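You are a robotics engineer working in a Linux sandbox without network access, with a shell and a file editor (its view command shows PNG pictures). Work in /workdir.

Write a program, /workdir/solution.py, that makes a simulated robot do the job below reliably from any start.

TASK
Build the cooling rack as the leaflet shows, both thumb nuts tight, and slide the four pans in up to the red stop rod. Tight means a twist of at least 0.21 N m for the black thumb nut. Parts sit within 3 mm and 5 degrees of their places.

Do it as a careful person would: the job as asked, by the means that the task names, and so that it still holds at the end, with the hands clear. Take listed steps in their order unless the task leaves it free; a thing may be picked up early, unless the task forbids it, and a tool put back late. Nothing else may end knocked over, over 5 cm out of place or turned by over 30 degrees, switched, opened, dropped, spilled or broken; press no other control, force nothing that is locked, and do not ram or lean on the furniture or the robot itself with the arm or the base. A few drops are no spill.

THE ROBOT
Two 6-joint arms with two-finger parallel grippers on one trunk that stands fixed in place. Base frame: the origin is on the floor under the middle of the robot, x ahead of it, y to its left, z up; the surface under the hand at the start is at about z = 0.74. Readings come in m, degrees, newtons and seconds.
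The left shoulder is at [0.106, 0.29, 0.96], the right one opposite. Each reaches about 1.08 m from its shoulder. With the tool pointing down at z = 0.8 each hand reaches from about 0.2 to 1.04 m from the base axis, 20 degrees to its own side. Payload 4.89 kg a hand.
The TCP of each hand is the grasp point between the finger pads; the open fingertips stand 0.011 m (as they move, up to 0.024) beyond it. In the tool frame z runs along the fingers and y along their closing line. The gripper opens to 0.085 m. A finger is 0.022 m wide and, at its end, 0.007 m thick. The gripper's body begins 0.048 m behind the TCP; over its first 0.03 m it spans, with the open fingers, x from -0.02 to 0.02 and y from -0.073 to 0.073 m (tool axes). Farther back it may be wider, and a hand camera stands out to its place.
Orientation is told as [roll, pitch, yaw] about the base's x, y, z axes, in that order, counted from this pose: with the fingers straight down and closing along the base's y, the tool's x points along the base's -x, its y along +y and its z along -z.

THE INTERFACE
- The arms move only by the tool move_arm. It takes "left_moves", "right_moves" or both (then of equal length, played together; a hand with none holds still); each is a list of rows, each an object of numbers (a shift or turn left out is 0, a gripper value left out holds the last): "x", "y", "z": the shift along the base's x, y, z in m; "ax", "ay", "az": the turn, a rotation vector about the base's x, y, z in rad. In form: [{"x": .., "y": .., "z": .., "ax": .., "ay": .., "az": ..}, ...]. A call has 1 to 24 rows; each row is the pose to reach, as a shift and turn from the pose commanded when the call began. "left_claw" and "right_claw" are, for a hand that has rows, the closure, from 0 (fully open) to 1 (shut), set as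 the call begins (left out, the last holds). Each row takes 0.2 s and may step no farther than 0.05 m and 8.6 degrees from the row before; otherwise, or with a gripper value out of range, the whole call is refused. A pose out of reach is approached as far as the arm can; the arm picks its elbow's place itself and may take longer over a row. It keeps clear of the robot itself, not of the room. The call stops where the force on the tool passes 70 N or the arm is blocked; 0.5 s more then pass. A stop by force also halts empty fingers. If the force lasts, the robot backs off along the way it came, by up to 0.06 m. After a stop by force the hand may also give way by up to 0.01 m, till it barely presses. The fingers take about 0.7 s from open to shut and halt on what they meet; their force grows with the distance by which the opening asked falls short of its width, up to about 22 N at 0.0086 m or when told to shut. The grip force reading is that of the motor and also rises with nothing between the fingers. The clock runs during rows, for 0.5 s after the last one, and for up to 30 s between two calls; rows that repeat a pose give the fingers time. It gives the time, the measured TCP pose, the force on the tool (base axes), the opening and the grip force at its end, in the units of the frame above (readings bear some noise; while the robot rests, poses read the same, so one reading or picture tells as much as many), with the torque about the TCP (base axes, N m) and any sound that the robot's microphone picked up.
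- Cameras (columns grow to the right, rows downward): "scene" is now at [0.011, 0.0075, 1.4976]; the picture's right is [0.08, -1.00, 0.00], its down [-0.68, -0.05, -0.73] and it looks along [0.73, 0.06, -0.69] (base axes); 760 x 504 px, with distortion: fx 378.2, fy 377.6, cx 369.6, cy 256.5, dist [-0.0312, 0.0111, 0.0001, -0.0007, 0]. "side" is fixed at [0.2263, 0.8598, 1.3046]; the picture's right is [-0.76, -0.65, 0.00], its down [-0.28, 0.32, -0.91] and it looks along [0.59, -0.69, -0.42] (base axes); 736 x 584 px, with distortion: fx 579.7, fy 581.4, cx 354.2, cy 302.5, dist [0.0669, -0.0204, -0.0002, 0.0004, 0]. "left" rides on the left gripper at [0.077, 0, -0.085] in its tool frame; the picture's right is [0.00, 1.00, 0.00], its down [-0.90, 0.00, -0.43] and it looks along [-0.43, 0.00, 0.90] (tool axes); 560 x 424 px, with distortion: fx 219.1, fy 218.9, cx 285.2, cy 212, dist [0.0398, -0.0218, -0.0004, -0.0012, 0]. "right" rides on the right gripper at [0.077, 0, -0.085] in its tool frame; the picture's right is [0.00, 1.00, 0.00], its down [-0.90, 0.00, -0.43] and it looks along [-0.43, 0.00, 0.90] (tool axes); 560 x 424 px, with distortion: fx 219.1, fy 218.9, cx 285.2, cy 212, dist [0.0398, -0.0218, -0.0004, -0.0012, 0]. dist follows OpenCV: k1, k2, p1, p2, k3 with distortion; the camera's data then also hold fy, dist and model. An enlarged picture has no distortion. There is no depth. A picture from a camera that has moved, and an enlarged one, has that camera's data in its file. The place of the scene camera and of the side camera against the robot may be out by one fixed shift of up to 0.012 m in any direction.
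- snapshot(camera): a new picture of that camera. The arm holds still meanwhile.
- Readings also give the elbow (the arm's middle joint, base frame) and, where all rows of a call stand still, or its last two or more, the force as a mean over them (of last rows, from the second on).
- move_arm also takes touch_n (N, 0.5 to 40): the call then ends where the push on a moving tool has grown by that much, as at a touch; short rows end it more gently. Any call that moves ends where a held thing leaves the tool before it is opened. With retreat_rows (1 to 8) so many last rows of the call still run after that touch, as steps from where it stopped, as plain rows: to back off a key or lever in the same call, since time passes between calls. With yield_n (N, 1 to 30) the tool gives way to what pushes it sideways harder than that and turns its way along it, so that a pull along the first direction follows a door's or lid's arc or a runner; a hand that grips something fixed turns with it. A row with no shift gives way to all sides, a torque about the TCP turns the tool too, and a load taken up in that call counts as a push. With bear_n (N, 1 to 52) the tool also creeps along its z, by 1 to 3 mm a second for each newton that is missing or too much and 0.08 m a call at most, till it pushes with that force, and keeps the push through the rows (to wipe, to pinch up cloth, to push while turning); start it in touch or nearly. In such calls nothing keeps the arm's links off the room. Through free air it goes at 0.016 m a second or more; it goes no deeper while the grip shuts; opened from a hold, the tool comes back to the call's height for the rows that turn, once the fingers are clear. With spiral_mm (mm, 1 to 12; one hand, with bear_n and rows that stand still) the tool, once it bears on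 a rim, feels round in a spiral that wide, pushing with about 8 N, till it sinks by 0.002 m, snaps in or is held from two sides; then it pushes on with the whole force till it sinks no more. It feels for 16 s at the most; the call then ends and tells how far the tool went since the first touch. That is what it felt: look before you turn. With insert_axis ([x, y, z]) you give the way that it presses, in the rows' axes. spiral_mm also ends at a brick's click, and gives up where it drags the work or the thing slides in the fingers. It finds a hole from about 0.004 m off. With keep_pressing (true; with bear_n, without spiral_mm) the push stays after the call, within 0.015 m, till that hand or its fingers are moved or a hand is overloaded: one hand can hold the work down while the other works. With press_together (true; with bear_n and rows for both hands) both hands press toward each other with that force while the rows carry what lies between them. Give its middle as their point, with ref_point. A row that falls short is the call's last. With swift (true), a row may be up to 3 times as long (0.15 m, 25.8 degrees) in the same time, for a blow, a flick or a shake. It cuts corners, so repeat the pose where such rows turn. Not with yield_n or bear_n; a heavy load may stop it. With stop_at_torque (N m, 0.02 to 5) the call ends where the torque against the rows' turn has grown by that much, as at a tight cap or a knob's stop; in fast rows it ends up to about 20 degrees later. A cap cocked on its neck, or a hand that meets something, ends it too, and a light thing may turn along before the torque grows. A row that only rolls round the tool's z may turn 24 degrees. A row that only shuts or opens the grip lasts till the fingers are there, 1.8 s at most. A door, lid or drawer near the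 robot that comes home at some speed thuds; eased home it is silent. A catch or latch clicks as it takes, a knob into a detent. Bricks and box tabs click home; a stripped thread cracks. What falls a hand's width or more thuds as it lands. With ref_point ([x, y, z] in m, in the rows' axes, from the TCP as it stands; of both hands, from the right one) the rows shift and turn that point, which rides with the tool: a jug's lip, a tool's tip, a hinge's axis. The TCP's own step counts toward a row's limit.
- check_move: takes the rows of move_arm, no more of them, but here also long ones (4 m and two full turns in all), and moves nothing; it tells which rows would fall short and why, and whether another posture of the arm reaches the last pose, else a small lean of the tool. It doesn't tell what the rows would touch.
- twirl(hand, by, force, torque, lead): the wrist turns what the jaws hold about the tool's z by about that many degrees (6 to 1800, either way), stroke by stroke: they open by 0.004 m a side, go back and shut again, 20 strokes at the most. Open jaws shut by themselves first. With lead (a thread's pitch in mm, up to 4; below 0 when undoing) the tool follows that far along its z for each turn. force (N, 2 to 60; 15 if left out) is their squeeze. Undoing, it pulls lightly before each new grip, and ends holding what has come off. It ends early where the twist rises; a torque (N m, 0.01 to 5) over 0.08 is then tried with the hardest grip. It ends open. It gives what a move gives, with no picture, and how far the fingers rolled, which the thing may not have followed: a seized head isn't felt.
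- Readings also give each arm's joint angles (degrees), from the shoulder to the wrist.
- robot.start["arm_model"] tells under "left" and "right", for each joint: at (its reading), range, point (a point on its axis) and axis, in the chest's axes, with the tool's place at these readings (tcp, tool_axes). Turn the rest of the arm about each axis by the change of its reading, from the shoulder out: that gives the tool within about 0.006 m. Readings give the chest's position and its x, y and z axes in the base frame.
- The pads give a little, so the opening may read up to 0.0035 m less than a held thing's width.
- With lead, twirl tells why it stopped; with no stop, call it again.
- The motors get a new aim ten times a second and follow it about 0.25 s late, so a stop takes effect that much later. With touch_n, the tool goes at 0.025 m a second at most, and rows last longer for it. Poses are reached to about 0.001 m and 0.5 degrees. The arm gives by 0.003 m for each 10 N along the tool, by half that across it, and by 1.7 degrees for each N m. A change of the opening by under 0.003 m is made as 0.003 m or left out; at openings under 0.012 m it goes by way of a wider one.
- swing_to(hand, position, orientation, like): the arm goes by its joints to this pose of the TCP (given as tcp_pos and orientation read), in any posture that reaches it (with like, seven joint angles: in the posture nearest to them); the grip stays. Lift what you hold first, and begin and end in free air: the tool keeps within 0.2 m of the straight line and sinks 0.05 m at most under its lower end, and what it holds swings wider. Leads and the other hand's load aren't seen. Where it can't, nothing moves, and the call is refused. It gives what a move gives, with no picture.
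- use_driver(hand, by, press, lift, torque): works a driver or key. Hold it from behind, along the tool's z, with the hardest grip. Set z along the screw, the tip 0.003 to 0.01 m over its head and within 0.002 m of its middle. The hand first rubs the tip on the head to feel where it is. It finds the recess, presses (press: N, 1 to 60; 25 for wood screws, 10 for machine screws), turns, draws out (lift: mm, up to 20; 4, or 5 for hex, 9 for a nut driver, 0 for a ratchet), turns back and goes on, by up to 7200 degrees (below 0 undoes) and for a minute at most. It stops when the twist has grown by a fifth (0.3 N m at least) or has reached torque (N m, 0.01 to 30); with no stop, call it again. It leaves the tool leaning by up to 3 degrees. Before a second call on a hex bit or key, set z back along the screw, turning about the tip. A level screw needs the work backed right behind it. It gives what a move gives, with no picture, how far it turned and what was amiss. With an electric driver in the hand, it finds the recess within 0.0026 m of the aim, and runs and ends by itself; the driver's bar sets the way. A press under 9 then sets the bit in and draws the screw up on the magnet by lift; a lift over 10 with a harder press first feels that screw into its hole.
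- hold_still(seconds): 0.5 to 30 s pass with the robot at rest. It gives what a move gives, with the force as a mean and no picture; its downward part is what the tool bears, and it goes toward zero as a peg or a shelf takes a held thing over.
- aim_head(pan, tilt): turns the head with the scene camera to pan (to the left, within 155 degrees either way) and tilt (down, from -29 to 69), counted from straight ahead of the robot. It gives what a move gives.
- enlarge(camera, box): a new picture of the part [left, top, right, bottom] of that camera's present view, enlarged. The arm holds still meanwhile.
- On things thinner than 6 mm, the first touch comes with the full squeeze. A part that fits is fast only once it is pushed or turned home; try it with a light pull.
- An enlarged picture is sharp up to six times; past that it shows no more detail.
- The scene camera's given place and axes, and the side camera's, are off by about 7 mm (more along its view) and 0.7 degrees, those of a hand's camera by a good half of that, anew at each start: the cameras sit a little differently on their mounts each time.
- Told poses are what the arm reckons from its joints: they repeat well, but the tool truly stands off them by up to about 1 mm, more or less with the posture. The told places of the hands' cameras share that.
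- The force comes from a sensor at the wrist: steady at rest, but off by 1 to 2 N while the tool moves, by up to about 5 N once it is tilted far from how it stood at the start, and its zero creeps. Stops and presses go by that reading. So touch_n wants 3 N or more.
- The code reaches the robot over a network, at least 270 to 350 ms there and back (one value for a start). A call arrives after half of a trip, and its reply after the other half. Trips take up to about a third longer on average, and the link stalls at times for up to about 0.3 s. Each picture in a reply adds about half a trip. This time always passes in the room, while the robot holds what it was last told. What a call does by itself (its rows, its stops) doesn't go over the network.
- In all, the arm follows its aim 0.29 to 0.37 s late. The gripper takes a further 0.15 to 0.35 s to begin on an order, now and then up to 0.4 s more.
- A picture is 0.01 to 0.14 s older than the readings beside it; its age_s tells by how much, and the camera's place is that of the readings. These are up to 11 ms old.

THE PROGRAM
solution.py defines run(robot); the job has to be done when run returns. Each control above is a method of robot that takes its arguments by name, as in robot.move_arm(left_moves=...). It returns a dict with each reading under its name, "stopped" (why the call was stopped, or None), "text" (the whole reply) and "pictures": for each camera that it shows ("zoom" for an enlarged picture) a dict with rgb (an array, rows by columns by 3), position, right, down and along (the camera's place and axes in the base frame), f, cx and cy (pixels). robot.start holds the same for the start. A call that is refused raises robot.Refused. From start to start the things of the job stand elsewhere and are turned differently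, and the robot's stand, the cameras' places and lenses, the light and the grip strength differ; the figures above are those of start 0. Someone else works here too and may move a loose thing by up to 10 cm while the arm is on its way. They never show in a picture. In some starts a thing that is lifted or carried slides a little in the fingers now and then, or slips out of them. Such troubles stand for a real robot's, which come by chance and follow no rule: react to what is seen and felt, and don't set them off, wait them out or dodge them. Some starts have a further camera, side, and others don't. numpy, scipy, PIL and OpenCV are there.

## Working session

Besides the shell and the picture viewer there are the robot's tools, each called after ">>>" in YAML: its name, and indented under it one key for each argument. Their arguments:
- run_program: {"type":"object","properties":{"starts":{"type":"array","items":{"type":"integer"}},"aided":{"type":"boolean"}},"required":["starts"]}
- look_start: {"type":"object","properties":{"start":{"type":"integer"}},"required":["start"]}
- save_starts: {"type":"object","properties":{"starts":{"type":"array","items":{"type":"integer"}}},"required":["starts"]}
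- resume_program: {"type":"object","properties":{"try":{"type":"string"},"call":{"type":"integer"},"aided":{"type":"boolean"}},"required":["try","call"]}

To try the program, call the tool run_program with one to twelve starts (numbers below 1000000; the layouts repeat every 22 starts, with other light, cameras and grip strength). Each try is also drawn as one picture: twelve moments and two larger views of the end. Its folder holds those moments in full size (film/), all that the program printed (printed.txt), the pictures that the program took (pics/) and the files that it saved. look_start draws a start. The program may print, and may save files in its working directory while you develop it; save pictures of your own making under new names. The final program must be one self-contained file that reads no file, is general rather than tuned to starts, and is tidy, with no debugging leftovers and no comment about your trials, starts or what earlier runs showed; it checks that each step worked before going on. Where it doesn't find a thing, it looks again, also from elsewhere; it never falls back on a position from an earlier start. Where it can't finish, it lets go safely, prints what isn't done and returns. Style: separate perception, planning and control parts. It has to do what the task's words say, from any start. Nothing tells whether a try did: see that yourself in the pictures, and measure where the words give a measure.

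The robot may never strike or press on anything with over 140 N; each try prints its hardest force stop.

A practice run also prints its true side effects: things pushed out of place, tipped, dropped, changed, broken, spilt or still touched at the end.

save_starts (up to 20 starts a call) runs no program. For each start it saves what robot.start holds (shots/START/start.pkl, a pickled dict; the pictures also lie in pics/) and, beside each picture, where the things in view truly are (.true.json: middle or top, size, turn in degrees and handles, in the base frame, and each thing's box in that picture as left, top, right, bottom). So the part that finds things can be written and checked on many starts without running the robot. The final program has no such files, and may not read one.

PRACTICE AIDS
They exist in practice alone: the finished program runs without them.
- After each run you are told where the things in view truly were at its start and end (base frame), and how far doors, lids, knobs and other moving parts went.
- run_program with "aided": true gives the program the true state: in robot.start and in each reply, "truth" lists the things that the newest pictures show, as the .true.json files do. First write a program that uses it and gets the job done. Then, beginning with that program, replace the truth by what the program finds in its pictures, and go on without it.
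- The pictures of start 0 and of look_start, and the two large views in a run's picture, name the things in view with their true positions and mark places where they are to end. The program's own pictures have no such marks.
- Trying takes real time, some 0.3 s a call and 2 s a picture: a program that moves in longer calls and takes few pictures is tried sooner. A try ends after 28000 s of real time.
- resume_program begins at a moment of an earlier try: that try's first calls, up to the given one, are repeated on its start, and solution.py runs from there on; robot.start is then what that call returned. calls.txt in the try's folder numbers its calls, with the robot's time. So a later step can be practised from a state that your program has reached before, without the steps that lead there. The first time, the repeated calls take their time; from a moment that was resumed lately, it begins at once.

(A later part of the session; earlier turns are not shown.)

>>> run_program:
  starts: [0]
  aided: true

```text
start 0: the program ran to its end; ended at 12 s after 17 calls; force stops 0; side effects: none; picture: runs/003_start0/film.png
truly, at the start (base frame, m): side frame middle [0.91, 0.541, 0.857], turned -113.0 degrees; side frame middle [0.886, 0.485, 0.857], turned -113.0 degrees; red stop rod middle [0.788, 0.561, 0.838], turned -23.0 degrees; wooden top bar middle [0.796, -0.344, 0.754], turned -2.0 degrees; black bun pan middle [0.697, -0.132, 0.75], turned -84.0 degrees; silver bun pan middle [0.859, -0.212, 0.75], turned -94.0 degrees; black bun pan middle [0.936, 0.291, 0.75], turned -87.0 degrees; silver bun pan middle [0.74, 0.315, 0.75], turned -95.0 degrees; black thumb nut middle [0.887, -0.474, 0.747], turned 11.0 degrees; black thumb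 nut middle [0.791, -0.414, 0.747], turned 110.0 degrees; wooden frame holder middle [0.866, 0.528, 0.751], turned -113.0 degrees
truly, at the end (base frame, m): side frame middle [0.91, 0.541, 0.857], turned -113.0 degrees; side frame middle [0.886, 0.485, 0.857], turned -113.0 degrees; red stop rod middle [0.788, 0.561, 0.838], turned -23.0 degrees; wooden top bar middle [0.796, -0.344, 0.754], turned -2.0 degrees; black bun pan middle [0.697, -0.132, 0.75], turned -84.0 degrees; silver bun pan middle [0.859, -0.212, 0.75], turned -94.0 degrees; black bun pan middle [0.936, 0.291, 0.75], turned -87.0 degrees; silver bun pan middle [0.74, 0.315, 0.75], turned -95.0 degrees; black thumb nut middle [0.887, -0.474, 0.747], turned 11.0 degrees; black thumb nut middle [0.791, -0.414, 0.747], turned 110.0 degrees
 'cx': -1289.1, 'cy': 1312.2, 'age_s': 0.05, 'rgb': (505, 760, 3)}
9.96 times; it has an f, cx and cy of its own {'position': array([0.011 , 0.0075, 1.4976]), 'right': array([ 0.0771, -0.997 ,  0.    ]), 'down': array([-0.6839, -0.0529, -0.7276]), 'along': array([ 0.7255,  0.0561, -0.686 ]), 'f': 3766.0, 'cx': -600.0, 'cy': 1019.1, 'age_s': 0.034, 'rgb': (505, 760, 3)}
9.91 times; it has an f, cx and cy of its own {'position': array([0.011 , 0.0075, 1.4976]), 'right': array([ 0.0771, -0.997 ,  0.    ]), 'down': array([-0.6839, -0.0529, -0.7276]), 'along': array([ 0.7255,  0.0561, -0.686 ]), 'f': 3746.4, 'cx': -1298.2, 'cy': 1018.1, 'age_s': 0.042, 'rgb': (505, 760, 3)}
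9.99 times; it has an f, cx and cy of its own {'position': array([0.011 , 0.0075, 1.4976]), 'right': array([ 0.0771, -0.997 ,  0.    ]), 'down': array([-0.6839, -0.0529, -0.7276]), 'along': array([ 0.7255,  0.0561, -0.686 ]), 'f': 3778.6, 'cx': -602.9, 'cy': 790.2, 'age_s': 0.05, 'rgb': (505, 760, 3)}
9.92 times; it has an f, cx and cy of its own {'position': array([0.011 , 0.0075, 1.4976]), 'right': array([ 0.0771, -0.997 ,  0.    ]), 'down': array([-0.6839, -0.0529, -0.7276]), 'along': array([ 0.7255,  0.0561, -0.686 ]), 'f': 3750.5, 'cx': -1298.7, 'cy': 788.3, 'age_s': 0.021, 'rgb': (505, 760, 3)}
4.16 times; it has an f, cx and cy of its own {'position': array([0.011 , 0.0075, 1.4976]), 'right': array([ 0.0771, -0.997 ,  0.    ]), 'down': array([-0.6839, -0.0529, -0.7276]), 'along': array([ 0.7255,  0.0561, -0.686 ]), 'f': 1573.3, 'cx': 964.4, 'cy': 447.9, 'age_s': 0.029, 'rgb': (505, 760, 3)}
6.70 times; it has an f, cx and cy of its own {'position': array([0.011 , 0.0075, 1.4976]), 'right': array([ 0.0771, -0.997 ,  0.    ]), 'down': array([-0.6839, -0.0529, -0.7276]), 'along': array([ 0.7255,  0.0561, -0.686 ]), 'f': 2534.7, 'cx': 293.1, 'cy': 379.9, 'age_s': 0.046, 'rgb': (505, 760, 3)}
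6.65 times; it has an f, cx and cy of its own {'position': array([0.011 , 0.0075, 1.4976]), 'right': array([ 0.0771, -0.997 ,  0.    ]), 'down': array([-0.6839, -0.0529, -0.7276]), 'along': array([ 0.7255,  0.0561, -0.686 ]), 'f': 2514.9, 'cx': -745.4, 'cy': 212.1, 'age_s': 0.031, 'rgb': (505, 760, 3)}
8.36 times; it has an f, cx and cy of its own {'position': array([0.011 , 0.0075, 1.4976]), 'right': array([ 0.0771, -0.997 ,  0.    ]), 'down': array([-0.6839, -0.0529, -0.7276]), 'along': array([ 0.7255,  0.0561, -0.686 ]), 'f': 3162.1, 'cx': 1089.1, 'cy': 180.9, 'age_s': 0.022, 'rgb': (505, 760, 3)}
```

```bash
cd /workdir; ls runs/003_start0 runs/003_start0/*/; head -c 3500 runs/003_start0/printed.txt; cat runs/003_start0/calls.txt | cut -c1-200
```

```text
runs/003_start0:
calls.txt
film
film.png
pics
printed.txt
solution.py

runs/003_start0/film/:
00_0s.png
01_0s.png
02_4s.png
03_4s.png
04_4s.png
05_4s.png
06_10s.png
07_10s.png
08_10s.png
09_10s.png
10_12s.png
11_12s.png

runs/003_start0/pics/:
000_left.json
000_left.png
000_right.json
000_right.png
000_scene.json
000_scene.png
000_side.json
000_side.png
002_scene.json
002_scene.png
003_zoom.json
003_zoom.png
004_zoom.json
004_zoom.png
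005_zoom.json
005_zoom.png
006_zoom.json
006_zoom.png
007_zoom.json
007_zoom.png
008_zoom.json
008_zoom.png
009_zoom.json
009_zoom.png
010_zoom.json
010_zoom.png
011_zoom.json
011_zoom.png
012_zoom.json
012_zoom.png
013_zoom.json
013_zoom.png
014_zoom.json
014_zoom.png
016_zoom.json
016_zoom.png
017_zoom.json
017_zoom.png
018_zoom.json
018_zoom.png
t: 4.1
left_tcp_pos: [0.3498, 0.6998, 1.0506]
left_orientation: [0.0, 0.0, 0.0]
left_force: [0.4, -0.8, 0.4]
left_moment: [0.11, 0.03, 0.01]
left_width: 0.0851
left_finger_force: 0.0
left_joint angles: [-63.5, -14.1, 0.0, 115.8, 101.7, 89.9, -63.5]
left_elbow: [0.0199, 0.3241, 1.372]
right_tcp_pos: [0.3493, -0.7004, 1.0502]
right_orientation: [0.2, 0.0, 0.0]
right_force: [0.1, 0.3, -0.1]
right_moment: [-0.04, 0.01, 0.0]
right_width: 0.0851
right_finger_force: 0.0
right_joint angles: [-63.6, -14.1, 0.0, 115.8, 101.6, 89.9, -63.5]
right_elbow: [0.02, -0.3241, 1.372]
left joints allow a turn about the tool's z of: [110.0, -230.0]
right joints allow a turn about the tool's z of: [230.0, -110.0]
chest position: [-0.0001, -0.0001, 0.9601]
chest axes: [[1.0, 0.0, 0.0], [0.0, 1.0, 0.0001], [0.0, -0.0001, 1.0]]
head pan, tilt: [4.4, 43.3]
dict_keys(['stopped', 'text', 't', 'left_tcp_pos', 'left_orientation', 'left_force', 'left_moment', 'left_width', 'left_finger_force', 'left_joint angles', 'left_elbow', 'right_tcp_pos', 'right_orientation', 'right_force', 'right_moment', 'right_width', 'right_finger_force', 'right_joint angles', 'right_elbow', "left joints allow a turn about the tool's z of", "right joints allow a turn about the tool's z of", 'chest position', 'chest axes', 'head pan, tilt', 'truth', 'pictures']) dict_keys([])
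taken
[{'name': 'side frame', 'centre': [0.91, 0.541, 0.857], 'size': [0.036, 0.13, 0.22], 'yaw': -113.0, 'tilt': 0, 'foot_top_z': [0.747, 0.967]}, {'name': 'side frame', 'centre': [0.886, 0.485, 0.857], 'size': [0.036, 0.13, 0.22], 'yaw': -113.0, 'tilt': 0, 'foot_top_z': [0.747, 0.967]}, {'name': 'red stop rod', 'centre': [0.788, 0.561, 0.838], 'size': [0.026, 0.026, 0.183], 'yaw': -23.0, 'tilt': 0, 'foot_top_z': [0.747, 0.93]}, {'name': 'wooden top bar', 'centre': [0.796, -0.344, 0.754], 'size': [0.232, 0.028, 0.028], 'yaw': -2.0, 'tilt': 0, 'foot_top_z': [0.74, 0.768]}, {'name': 'black bun pan', 'centre': [0.697, -0.132, 0.75], 'size': [0.184, 0.13, 0.02], 'yaw': -84.0, 'tilt': 0, 'foot_top_z': [0.74, 0.76]}, {'name': 'silver bun pan', 'centre': [0.859, -0.212, 0.75], 'size': [0.184, 0.13, 0.02], 'yaw': -94.0, 'tilt': 0, 'foot_top_z': [0.74, 0.76]}, {'name': 'black bun pan', 'centre': [0.936, 0.291, 0.75], 'size': [0.184, 0.13, 0.02], 'yaw': -87.0, 'tilt': 0, 'foot_top_z': [0.74, 0.76]}, {'name': 'silver bun pan', 'centre': [0.74, 0.315, 0.75], 'size': [0.184, 0.13, 0.02], 'yaw': -95.0, 'tilt': 0, 'foot_top_z': [0.74, 0.76]}, {'name': 'black thumb nut', 'centre': [0.887, -0.474, 0.747], 'size': [0.028, 0.028, 0.014], 'yaw': 11.0, 'tilt': 0, 'foot_top_z': [0.74, 0.754]}, {'name': 'black thumb nut', 'centre': [0.791, -0.414, 0.747], 'size': [0.028, 0.028, 0.014], 'yaw': 110.0, 'tilt': 0, 'foot_top_z': [0.74, 0.754]}]
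4.13 times; it has an f, cx and cy of its own {'position': array([0.011 , 0.0075, 1.4976]), 'right': array([ 0.0771, -0.997 ,  0.    ]), 'down': array([-0.6839, -0.0529, -0.7276]), 'along': array([ 0.7255,  0.0561, -0.686 ]), 'f': 1562.4, 'cx': -164.8, 'cy': 614.2, 'age_s': 0.051, 'rgb': (505, 760, 3)}
9.91 times; it has an f, cx and cy of its own {'position': array([0.011 , 0.0075, 1.4976]), 'right': array([ 0.0771, -0.997 ,  0.    ]), 'down': array([-0.6839, -0.0529, -0.7276]), 'along': array([ 0.7255,  0.0561, -0.686 ]), 'f': 3747.2, 'cx': -596.8, 'cy': 1315.1, 'age_s': 0.042, 'rgb': (505, 760, 3)}
9.84 times; it has an f, cx and cy of its own {'position': array([0.011 , 0.0075, 1.4976]), 'right': array(1 4.1 s move_arm
2 4.4 s snapshot
3 4.9 s enlarge
4 5.4 s enlarge
5 5.8 s enlarge
6 6.2 s enlarge
7 6.7 s enlarge
8 7.1 s enlarge
9 7.6 s enlarge
10 8.0 s enlarge
11 8.5 s enlarge
12 8.9 s enlarge
13 9.4 s enlarge
14 9.9 s enlarge
15 10.3 s enlarge
16 10.8 s enlarge
17 11.3 s enlarge
```

View /workdir/runs/003_start0/film.png

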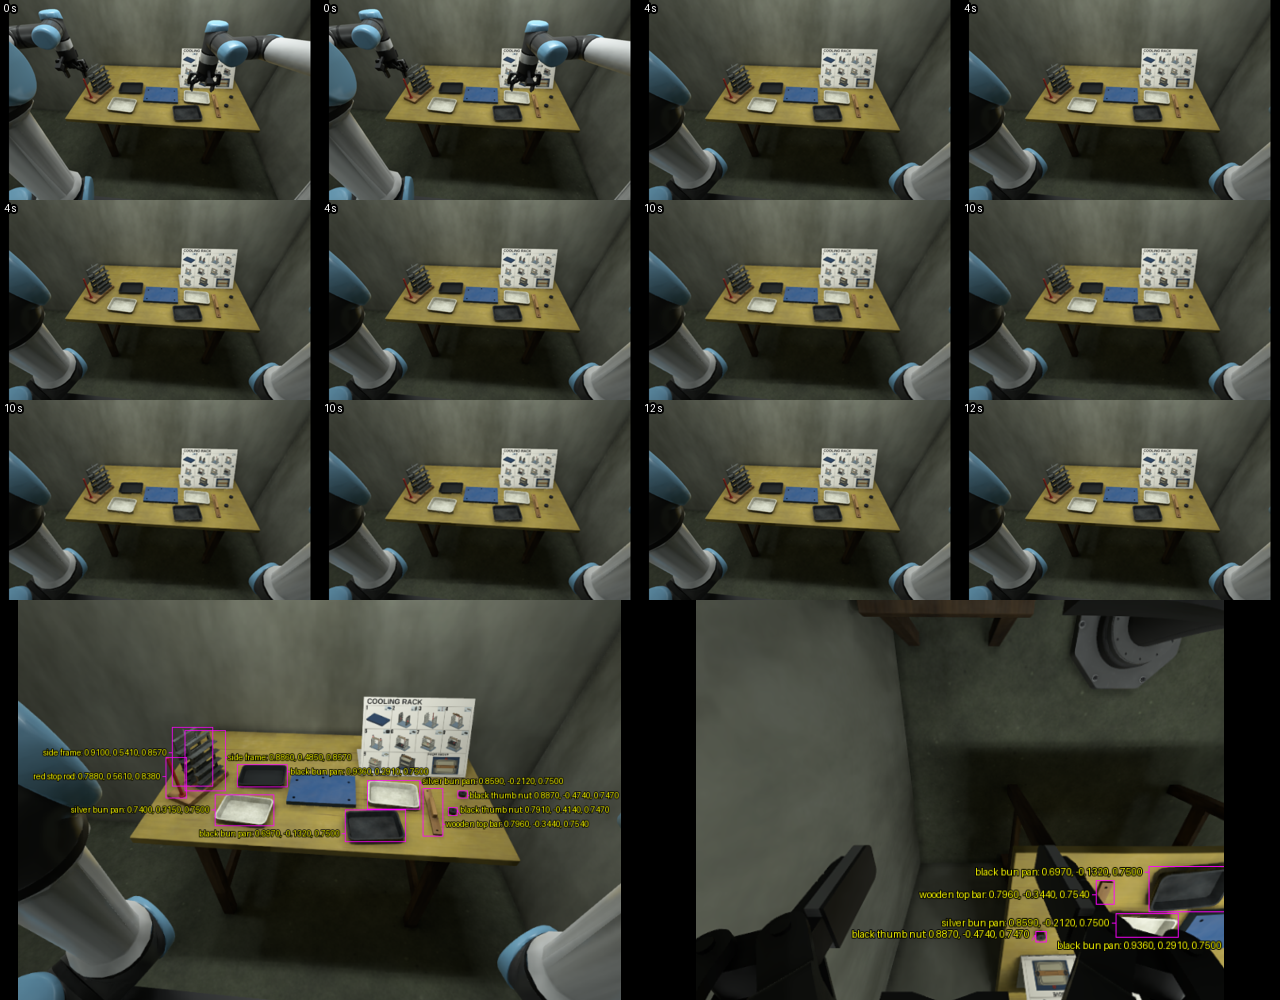

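```bash
cd /workdir; cat > sheet.py <<'EOF'
import sys
from PIL import Image
# sheet.py out cols scale files...
out,cols,sc=sys.argv[1],int(sys.argv[2]),float(sys.argv[3])
ims=[Image.open(f).convert('RGB') for f in sys.argv[4:]]
ims=[i.resize((int(i.width*sc),int(i.height*sc)),Image.LANCZOS) for i in ims]
w=max(i.width for i in ims);h=max(i.height for i in ims)
W=Image.new('RGB',(w*cols,h*((len(ims)+cols-1)//cols)))
for k,i in enumerate(ims): W.paste(i,((k%cols)*w,(k//cols)*h))
W.save(out)
EOF
P=runs/003_start0/pics; python3 sheet.py pics/a.png 2 1 $P/00{4,5,6,7,8,9}_zoom.png; python3 sheet.py pics/b.png 2 1 $P/01{0,1,2,3,4,6}_zoom.png
```

```text
(no output)
```

View /workdir/pics/a.png

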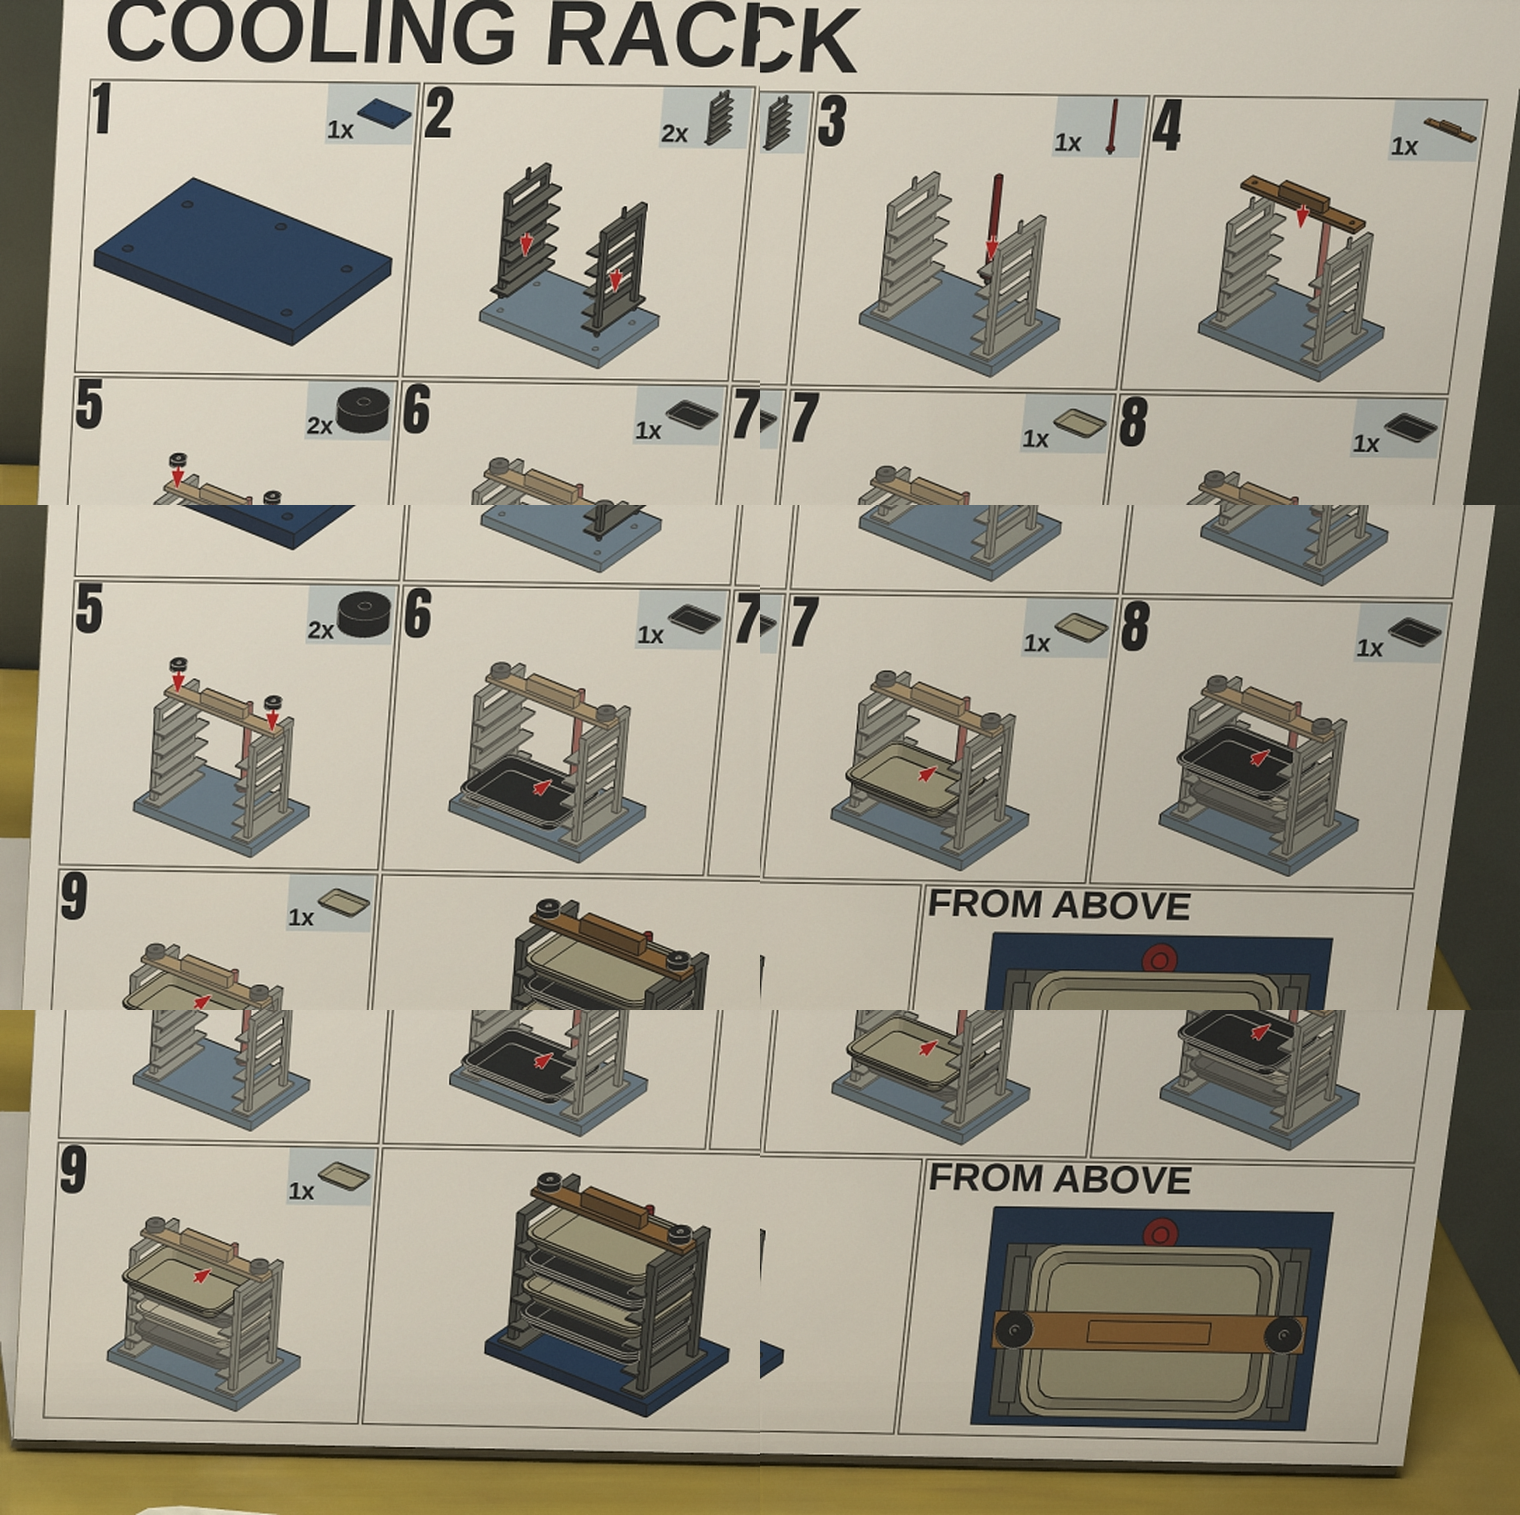

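View /workdir/pics/b.png

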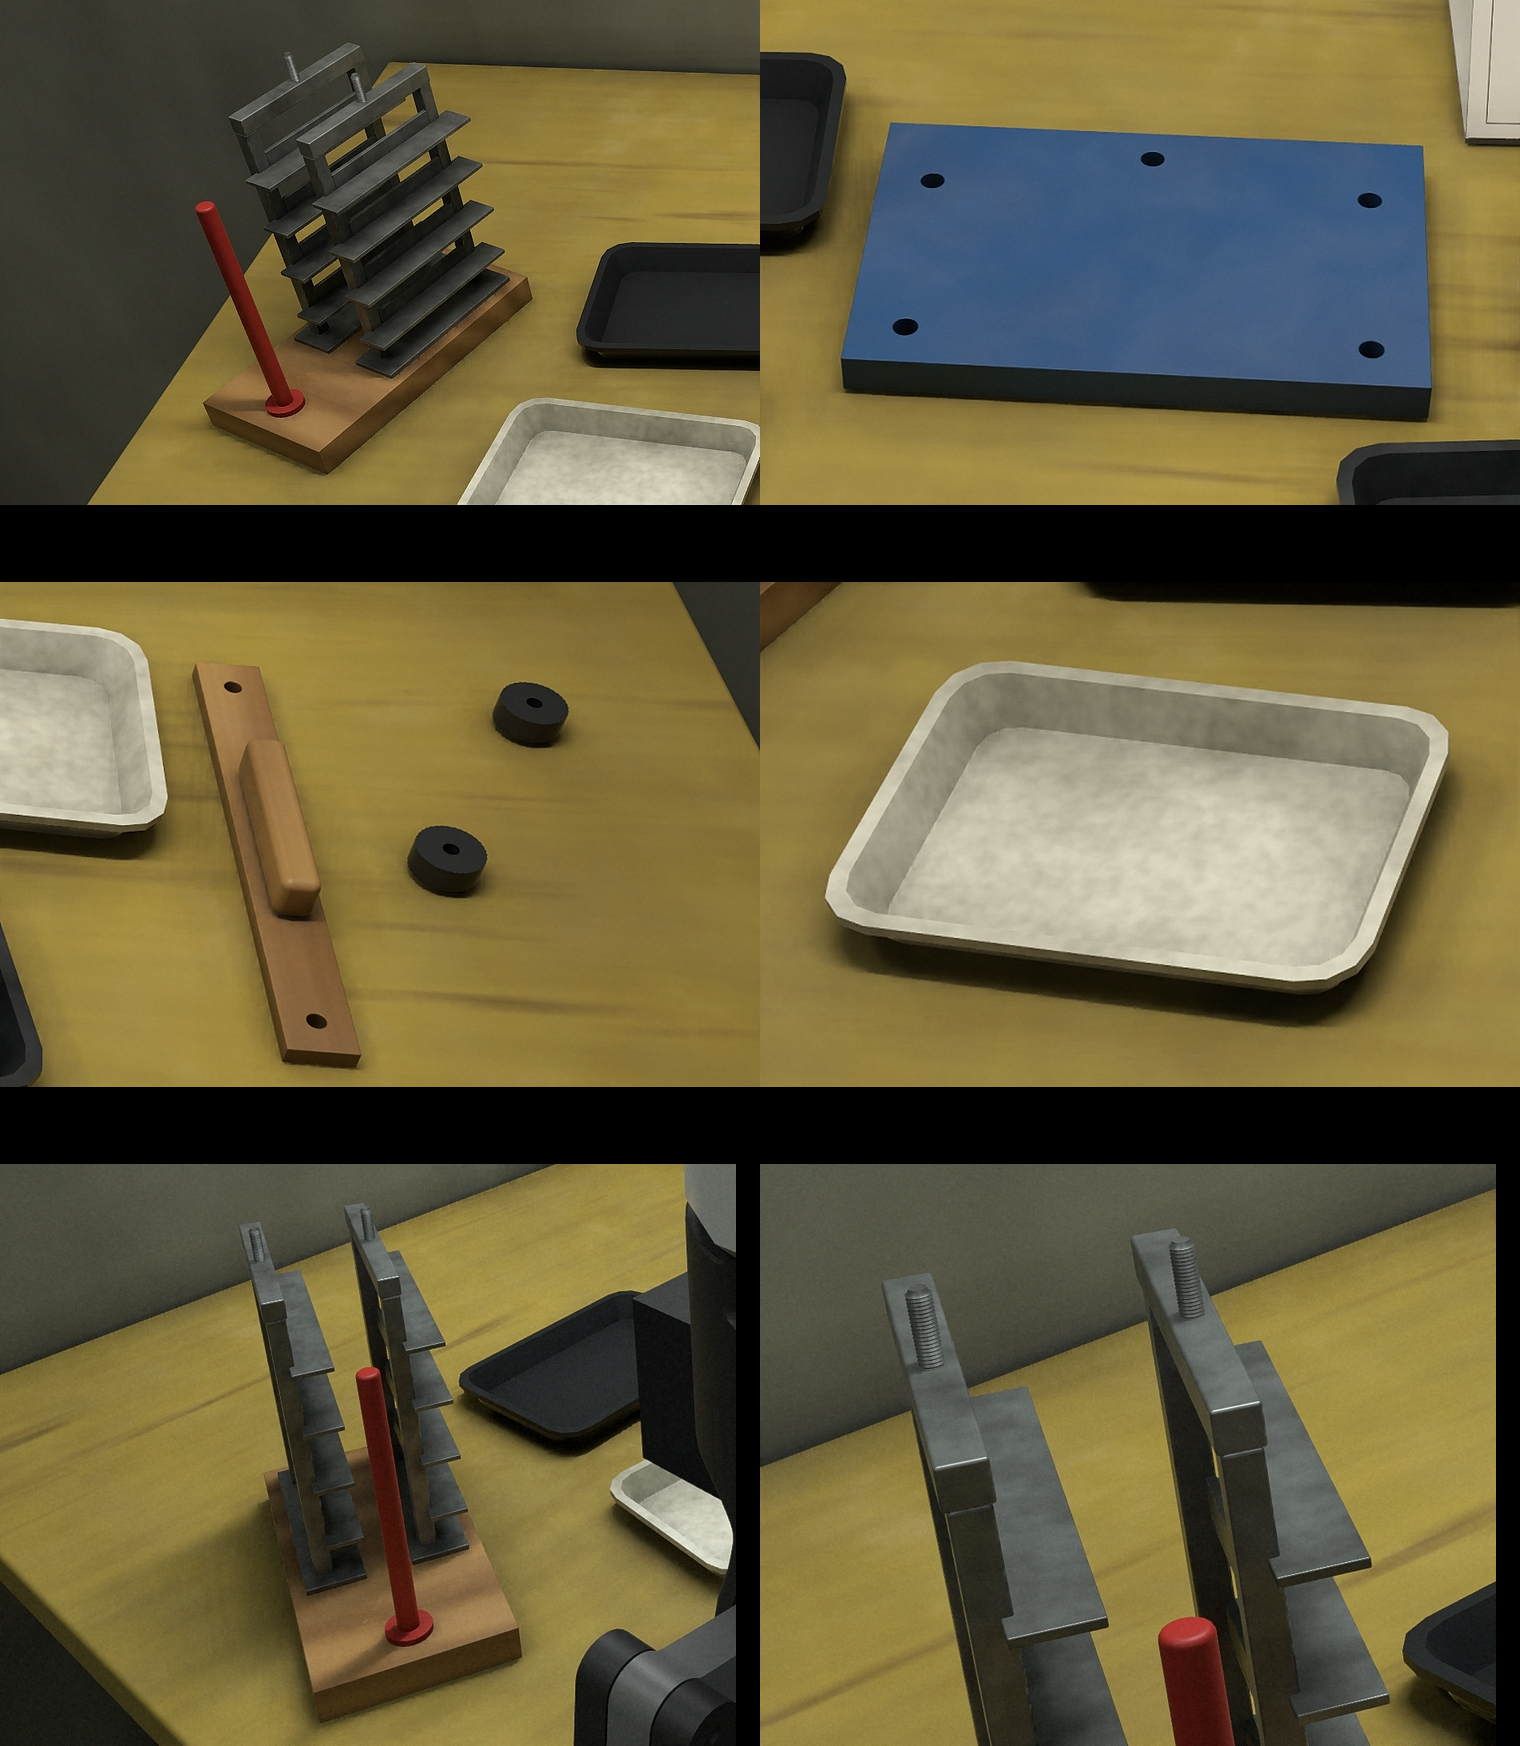

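```bash
mkdir -p /workdir/src /workdir/exp; cd /workdir
cat > build.sh <<'EOF'
#!/bin/bash
cd /workdir; python3 - "$@" <<'PY'
import sys,glob
parts=[open(f).read().strip('\n') for f in sorted(glob.glob('src/0*.py'))+sys.argv[1:]]
open('solution.py','w').write('\n\n\n'.join(parts)+'\n')
open('lib.py','w').write('\n\n\n'.join(open(f).read().strip('\n') for f in sorted(glob.glob('src/0*.py')))+'\n')
PY
python3 -c "import solution"
EOF
chmod +x build.sh
cat > src/00_geometry.py <<'EOF'
"""Builds the cooling rack of the leaflet and slides the four pans in."""
import itertools
import math

import cv2
import numpy as np
from scipy import ndimage
from scipy.optimize import least_squares
from scipy.spatial.transform import Rotation

# ======================================================================================
# Geometry: poses are 4 x 4 matrices, lengths are in metres, angles in degrees
# ======================================================================================

X, Y, Z = np.eye(3)
TOOL_DOWN = np.diag([-1.0, 1.0, -1.0, 1.0])


def unit(v):
    v = np.asarray(v, float)
    return v / np.maximum(np.linalg.norm(v, axis=-1, keepdims=True), 1e-12)


def norm(v):
    return float(np.linalg.norm(v))


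def wrap(angle, period=360.0):
    return (angle + period / 2) % period - period / 2


def make_pose(rotation, position):
    pose = np.eye(4)
    pose[:3, :3], pose[:3, 3] = rotation, position
    return pose


def shift(x=0.0, y=0.0, z=0.0):
    return make_pose(np.eye(3), (x, y, z))


def turn(axis, angle):
    return make_pose(cv2.Rodrigues(unit(axis) * math.radians(angle))[0], 0.0)


def flat_pose(x, y, z, yaw=0.0):
    return shift(x, y, z) @ turn(Z, yaw)


def inverse(pose):
    return make_pose(pose[:3, :3].T, -pose[:3, :3].T @ pose[:3, 3])


def apply(pose, points):
    return np.asarray(points, float) @ pose[:3, :3].T + pose[:3, 3]


def place(pose):
    return pose[:3, 3].copy()


def bearing(v):
    return math.degrees(math.atan2(v[1], v[0]))


def yaw_of(pose):
    return bearing(pose[:, 0])


def tilt_of(pose):
    return math.degrees(math.acos(np.clip(pose[2, 2], -1, 1)))


def nudged(pose, step):
    """The pose shifted by step[:3] and turned about its origin by the rotation vector step[3:]."""
    rotation = cv2.Rodrigues(np.asarray(step[3:], float))[0]
    return make_pose(rotation @ pose[:3, :3], pose[:3, 3] + step[:3])


def difference(start, goal):
    """The step for which nudged(start, step) is the goal."""
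    rotation = Rotation.from_matrix(goal[:3, :3] @ start[:3, :3].T).as_rotvec()
    return np.concatenate([goal[:3, 3] - start[:3, 3], rotation])


def gap(a, b):
    """Distance and angle between two poses."""
    step = difference(a, b)
    return norm(step[:3]), math.degrees(norm(step[3:]))


def between(start, goal, step_m, step_deg):
    """Evenly spaced poses from just after the start up to the goal."""
    step = difference(start, goal)
    count = max(1, math.ceil(max(norm(step[:3]) / step_m, math.degrees(norm(step[3:])) / step_deg)))
    return [nudged(start, step * (k + 1) / count) for k in range(count)]


def tool_pose(position, heading=0.0, lean=0.0, roll=0.0):
    """Fingers point down, swung up by lean toward the heading; at roll 0 the camera trails them."""
    return shift(*position) @ turn(Z, heading) @ turn(Y, -lean) @ turn(Z, roll) @ TOOL_DOWN
EOF
cat > exp/base.py <<'EOF'
import pickle, time, os
LOG=[]
def rpose(r,h):
    return make_pose(Rotation.from_euler('xyz',r[h+'_orientation'],degrees=True).as_matrix(),r[h+'_tcp_pos'])@TOOL_DOWN
class Bot:
    def __init__(s,robot):
        s.robot=robot; s.r=robot.start; s.truth=robot.start.get('truth')
    def pose(s,h): return rpose(s.r,h)
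    def note(s,r,h,tag=''):
        s.r=r
        extra=[l for l in r['text'].split('\n') if not l.startswith(('t:','left_','right_','left j','right j','chest','head'))]
        print(tag,h,'t',r['t'],r[h+'_tcp_pos'],r[h+'_orientation'],'F',r[h+'_force'],'M',r[h+'_moment'],'w',r[h+'_width'],r[h+'_finger_force'],'q',[round(v) for v in r[h+'_joint angles']],r['stopped'],extra)
        return r
    def go(s,h,goals,v=0.04,w=7.5,claw=None,hold=0,tag='',**kw):
        if not isinstance(goals,list): goals=[goals]
        cur=s.pose(h); path=[]; p=cur
        for g in goals: path+=between(p,g,v,w); p=g
        path+=[path[-1]]*hold
        while path:
            part,path=path[:24],path[24:]
            rows=[dict(zip(('x','y','z','ax','ay','az'),map(float,difference(cur,q)))) for q in part]
            a={h+'_moves':rows}
            if claw is not None: a[h+'_claw']=float(claw)
            r=s.robot.move_arm(**a,**kw); s.r=r; cur=part[-1]
            if r['stopped']: break
        e=difference(goals[-1],s.pose(h))
        return s.note(r,h,tag+' err %s %s'%(np.round(e[:3]*1000,1),np.round(np.degrees(e[3:]),1)))
    def grip(s,h,width,n=1):
        r=s.robot.move_arm(**{h+'_moves':[{'x':0.0}]*n,h+'_claw':float(np.clip(1-width/0.085,0,1))})
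        return s.note(r,h,'grip')
    def snap(s,cam,tag=''):
        r=s.robot.snapshot(camera=cam); p=r['pictures'][cam]; s.truth=r.get('truth')
        LOG.append(dict(tag=tag,cam=cam,pic=p,read={k:v for k,v in s.r.items() if k!='pictures'},truth=r.get('truth'))); return p
    def campose(s,cam):
        p=s.first[cam]
        T=make_pose(np.array([p['right'],p['down'],p['along']]).T,p['position'])
        if cam in('left','right'):
            a=math.radians(25.4)
            return s.pose(cam)@make_pose(np.array([[0,1,0],[-math.cos(a),0,-math.sin(a)],[-math.sin(a),0,math.cos(a)]]).T,(0.077,0,-0.085))
        return T
    def zoom(s,cam,c,rad,tag=''):
        p=s.first[cam]; q=apply(inverse(s.campose(cam)),c)
        u,v=p['cx']+p['f']*q[0]/q[2],p['cy']+p['f']*q[1]/q[2]; d=p['f']*rad/q[2]
        H,W=p['rgb'].shape[:2]
        box=[int(np.clip(u-d,0,W-20)),int(np.clip(v-d*0.75,0,H-20)),int(np.clip(u+d,20,W)),int(np.clip(v+d*0.75,20,H))]
        r=s.robot.enlarge(camera=cam,box=box); z=r['pictures']['zoom']; s.truth=r.get('truth')
        LOG.append(dict(tag=tag,cam=cam,pic=z,box=box,read={k:v for k,v in s.r.items() if k!='pictures'},truth=r.get('truth'))); return z
    def things(s,name): return [t for t in s.truth if name in t['name']]
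def look_pose(target,dist,heading,lean,roll):
    T=tool_pose(target,heading,lean,roll)
    return T@shift(-0.077+0.12*dist,0,0.085-dist)
def run(robot):
    b=Bot(robot); t0=time.time()
    b.first=robot.start['pictures']
    try: main(b)
    finally:
        pickle.dump(LOG,open('log.pkl','wb')); print('real',time.time()-t0)
EOF
cat > exp/e1.py <<'EOF'
def main(b):
    print(os.getcwd())
    T0=list(b.truth)
    b.go('right',tool_pose((0.4,-0.65,1.08)))
    b.go('left',tool_pose((0.4,0.65,1.08)))
    B=np.array([0.87,0.04,0.76])
    b.zoom('scene',B,0.15,'base')
    for h,s in (('left',-1),('right',1)):
        for hd,lean,roll,d in [(30,25,0,0.3),(30,25,-90,0.3),(30,30,-170,0.3),(30,50,-90,0.3),(0,45,0,0.3),(55,40,50,0.3)]:
            b.go(h,look_pose(B,d,hd*s,lean,roll*s),hold=1)
            b.zoom(h,B,0.17,'base')
        b.snap(h,'base')
        if h=='left':
            F=np.array([0.886,0.485,0.857])
            b.go(h,tool_pose((0.6,0.25,1.08),0,30))
            for hd,lean,d,c,rad in [(67,60,0.33,F,0.17),(25,60,0.33,F,0.17),(-10,65,0.36,F,0.17),(10,25,0.25,F+[0,0.02,0.09],0.1)]:
                b.go(h,look_pose(c,d,hd,lean,0),hold=1); b.zoom(h,c,rad,'frame')
                if rad>0.1:
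                    b.zoom(h,c+[0,0,0.065],0.085,'frame'); b.zoom(h,c-[0,0,0.065],0.085,'frame')
            c=np.array([0.74,0.315,0.75])
            b.go(h,tool_pose((0.6,0.3,1.08),0,30))
            for hd,lean,d in [(0,0,0.25),(0,45,0.25),(-5,70,0.3)]:
                b.go(h,look_pose(c,d,hd,lean,0),hold=1); b.zoom(h,c,0.11,'pan')
        else:
            b.go(h,tool_pose((0.6,-0.3,1.05),0,30))
            c=np.array([0.796,-0.344,0.75])
            for hd,lean,d,roll in [(0,0,0.25,90),(60,50,0.25,0),(0,45,0.25,0)]:
                b.go(h,look_pose(c,d,hd,lean,roll),hold=1); b.zoom(h,c,0.13,'bar'); b.zoom(h,[0.791,-0.414,0.75],0.04,'nut')
        b.go(h,[tool_pose((0.55,-s*0.35,1.08)),tool_pose((0.4,-s*0.65,1.08))])
EOF
./build.sh exp/base.py exp/e1.py
```

```text
(no output)
```

>>> run_program:
  starts: [0]
  aided: true

```text
start 0: the program ran to its end; ended at 112 s after 63 calls; force stops 0; side effects: none; picture: runs/004_start0/film.png
truly, at the start (base frame, m): side frame middle [0.91, 0.541, 0.857], turned -113.0 degrees; side frame middle [0.886, 0.485, 0.857], turned -113.0 degrees; red stop rod middle [0.788, 0.561, 0.838], turned -23.0 degrees; wooden top bar middle [0.796, -0.344, 0.754], turned -2.0 degrees; black bun pan middle [0.697, -0.132, 0.75], turned -84.0 degrees; silver bun pan middle [0.859, -0.212, 0.75], turned -94.0 degrees; black bun pan middle [0.936, 0.291, 0.75], turned -87.0 degrees; silver bun pan middle [0.74, 0.315, 0.75], turned -95.0 degrees; black thumb nut middle [0.887, -0.474, 0.747], turned 11.0 degrees; black thumb nut middle [0.791, -0.414, 0.747], turned 110.0 degrees; wooden frame holder middle [0.866, 0.528, 0.751], turned -113.0 degrees
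truly, at the end (base frame, m): side frame middle [0.91, 0.541, 0.857], turned -113.0 degrees; side frame middle [0.886, 0.485, 0.857], turned -113.0 degrees; red stop rod middle [0.788, 0.561, 0.838], turned -23.0 degrees; wooden top bar middle [0.796, -0.344, 0.754], turned -2.0 degrees; black bun pan middle [0.697, -0.132, 0.75], turned -84.0 degrees; silver bun pan middle [0.859, -0.212, 0.75], turned -94.0 degrees; black bun pan middle [0.936, 0.291, 0.75], turned -87.0 degrees; silver bun pan middle [0.74, 0.315, 0.75], turned -95.0 degrees; black thumb nut middle [0.887, -0.474, 0.747], turned 11.0 degrees; black thumb nut middle [0.791, -0.414, 0.747], turned 110.0 degrees
 -0.4] [-0.1 -0.1  0.1] left t 60.6 [0.553, 0.3318, 0.8617] [-0.4, -70.1, -4.5] F [0.6, 0.5, 0.9] M [0.04, 0.1, -0.07] w 0.0851 0.0 q [-15, 52, 0, 147, 269, 72, -7] None []
 err [-0.6  0.2  0.4] [-0.2 -0.3 -0.2] left t 65.8 [0.3994, 0.6502, 1.0804] [-0.2, -0.3, -0.2] F [0.5, -0.3, 0.4] M [0.05, 0.04, 0.02] w 0.0851 0.2 q [-53, -14, 0, 111, 97, 90, -54] None []
 err [-0.5  0.4  0.5] [-0.3  0.  -0.3] right t 71.1 [0.823, 0.0135, 0.9727] [-0.3, -24.8, 29.8] F [-0.9, 0.1, 0.1] M [-0.02, -0.09, -0.01] w 0.0851 0.1 q [20, 44, 0, 62, 131, 86, -9] None []
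 err [ 0.6 -0.3 -0.3] [-0.2 -0.5 -0.1] right t 75.0 [0.8124, -0.0412, 0.9546] [25.3, -0.4, -60.1] F [-0.9, 0.5, -0.3] M [-0.06, -0.12, -0.05] w 0.0851 0.1 q [16, 40, 0, 73, 138, 84, 77] None []
 err [-0.3 -0.4 -0. ] [ 0.1 -0.3  0.1] right t 78.7 [0.7499, -0.0378, 0.926] [5.9, 29.8, -138.3] F [-0.4, 0.0, 0.3] M [-0.02, 0.0, 0.01] w 0.0851 0.1 q [17, 35, 0, 90, 154, 84, 159] None []
 err [ 0.  -0.   0.2] [-0.1 -0.2 -0.1] right t 82.5 [0.7479, -0.0779, 0.8984] [50.1, -0.2, -60.1] F [-1.6, -0.1, 0.4] M [-0.03, -0.06, -0.06] w 0.0851 0.0 q [12, 39, 0, 104, 192, 76, 78] None []
 err [ 0.3  0.1 -0.2] [ 0.1  0.3 -0.1] right t 86.0 [0.7473, 0.0401, 0.9408] [0.1, -44.7, -0.2] F [-1.0, -0.2, -0.1] M [0.01, -0.08, 0.04] w 0.0851 0.1 q [30, 42, 0, 84, 166, 111, 23] None []
 err [-0.4 -0.3  0.2] [ 0.3 -0.3 -0.2] right t 90.4 [0.7762, -0.039, 0.9418] [-33.2, -24.6, 112.3] F [-1.6, -0.1, 0.8] M [-0.07, -0.1, -0.11] w 0.0851 0.0 q [10, 37, 0, 88, 157, 63, -87] None []
 err [ 0.  -0.1 -0.4] [ 0.4 -0.3  0.3] right t 95.0 [0.6, -0.3001, 1.0496] [0.5, -30.3, 0.0] F [0.4, 0.5, -0.7] M [-0.08, 0.02, -0.02] w 0.0851 0.1 q [-2, -3, 0, 120, 147, 88, -2] None []
 err [ 0.2  0.2 -0.2] [-0.3 -0.1  0.1] right t 98.7 [0.7962, -0.2968, 0.9148] [-0.1, 0.3, 90.1] F [-0.2, 0.5, -0.1] M [-0.06, -0.02, 0.01] w 0.0851 0.0 q [-1, 39, 0, 71, 110, 90, -91] None []
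 err [0.1 0.3 0.6] [-0.1 -0.2 -0.1] right t 102.4 [0.748, -0.427, 0.8927] [-0.4, -50.0, 60.2] F [-1.4, -0.5, 1.0] M [-0.04, -0.04, -0.1] w 0.0851 0.1 q [-28, 32, 0, 103, 137, 40, -87] None []
 err [-0.2  0.1 -0. ] [ 0.1 -0.3 -0.1] right t 106.2 [0.7124, -0.3439, 0.8999] [0.2, -45.3, -0.2] F [-0.3, -0.5, -0.3] M [0.04, -0.03, 0.08] w 0.0851 0.0 q [-7, 28, 0, 122, 194, 85, -5] None []
 err [ 0.5  0.3 -0.2] [0.1 0.4 0.1] right t 112.0 [0.4005, -0.6497, 1.0798] [0.1, 0.4, 0.1] F [-0.1, 0.5, -0.4] M [-0.06, -0.02, 0.01] w 0.0851 0.0 q [-53, -14, 0, 111, 97, 90, -53] None []
real 102.86074352264404
```

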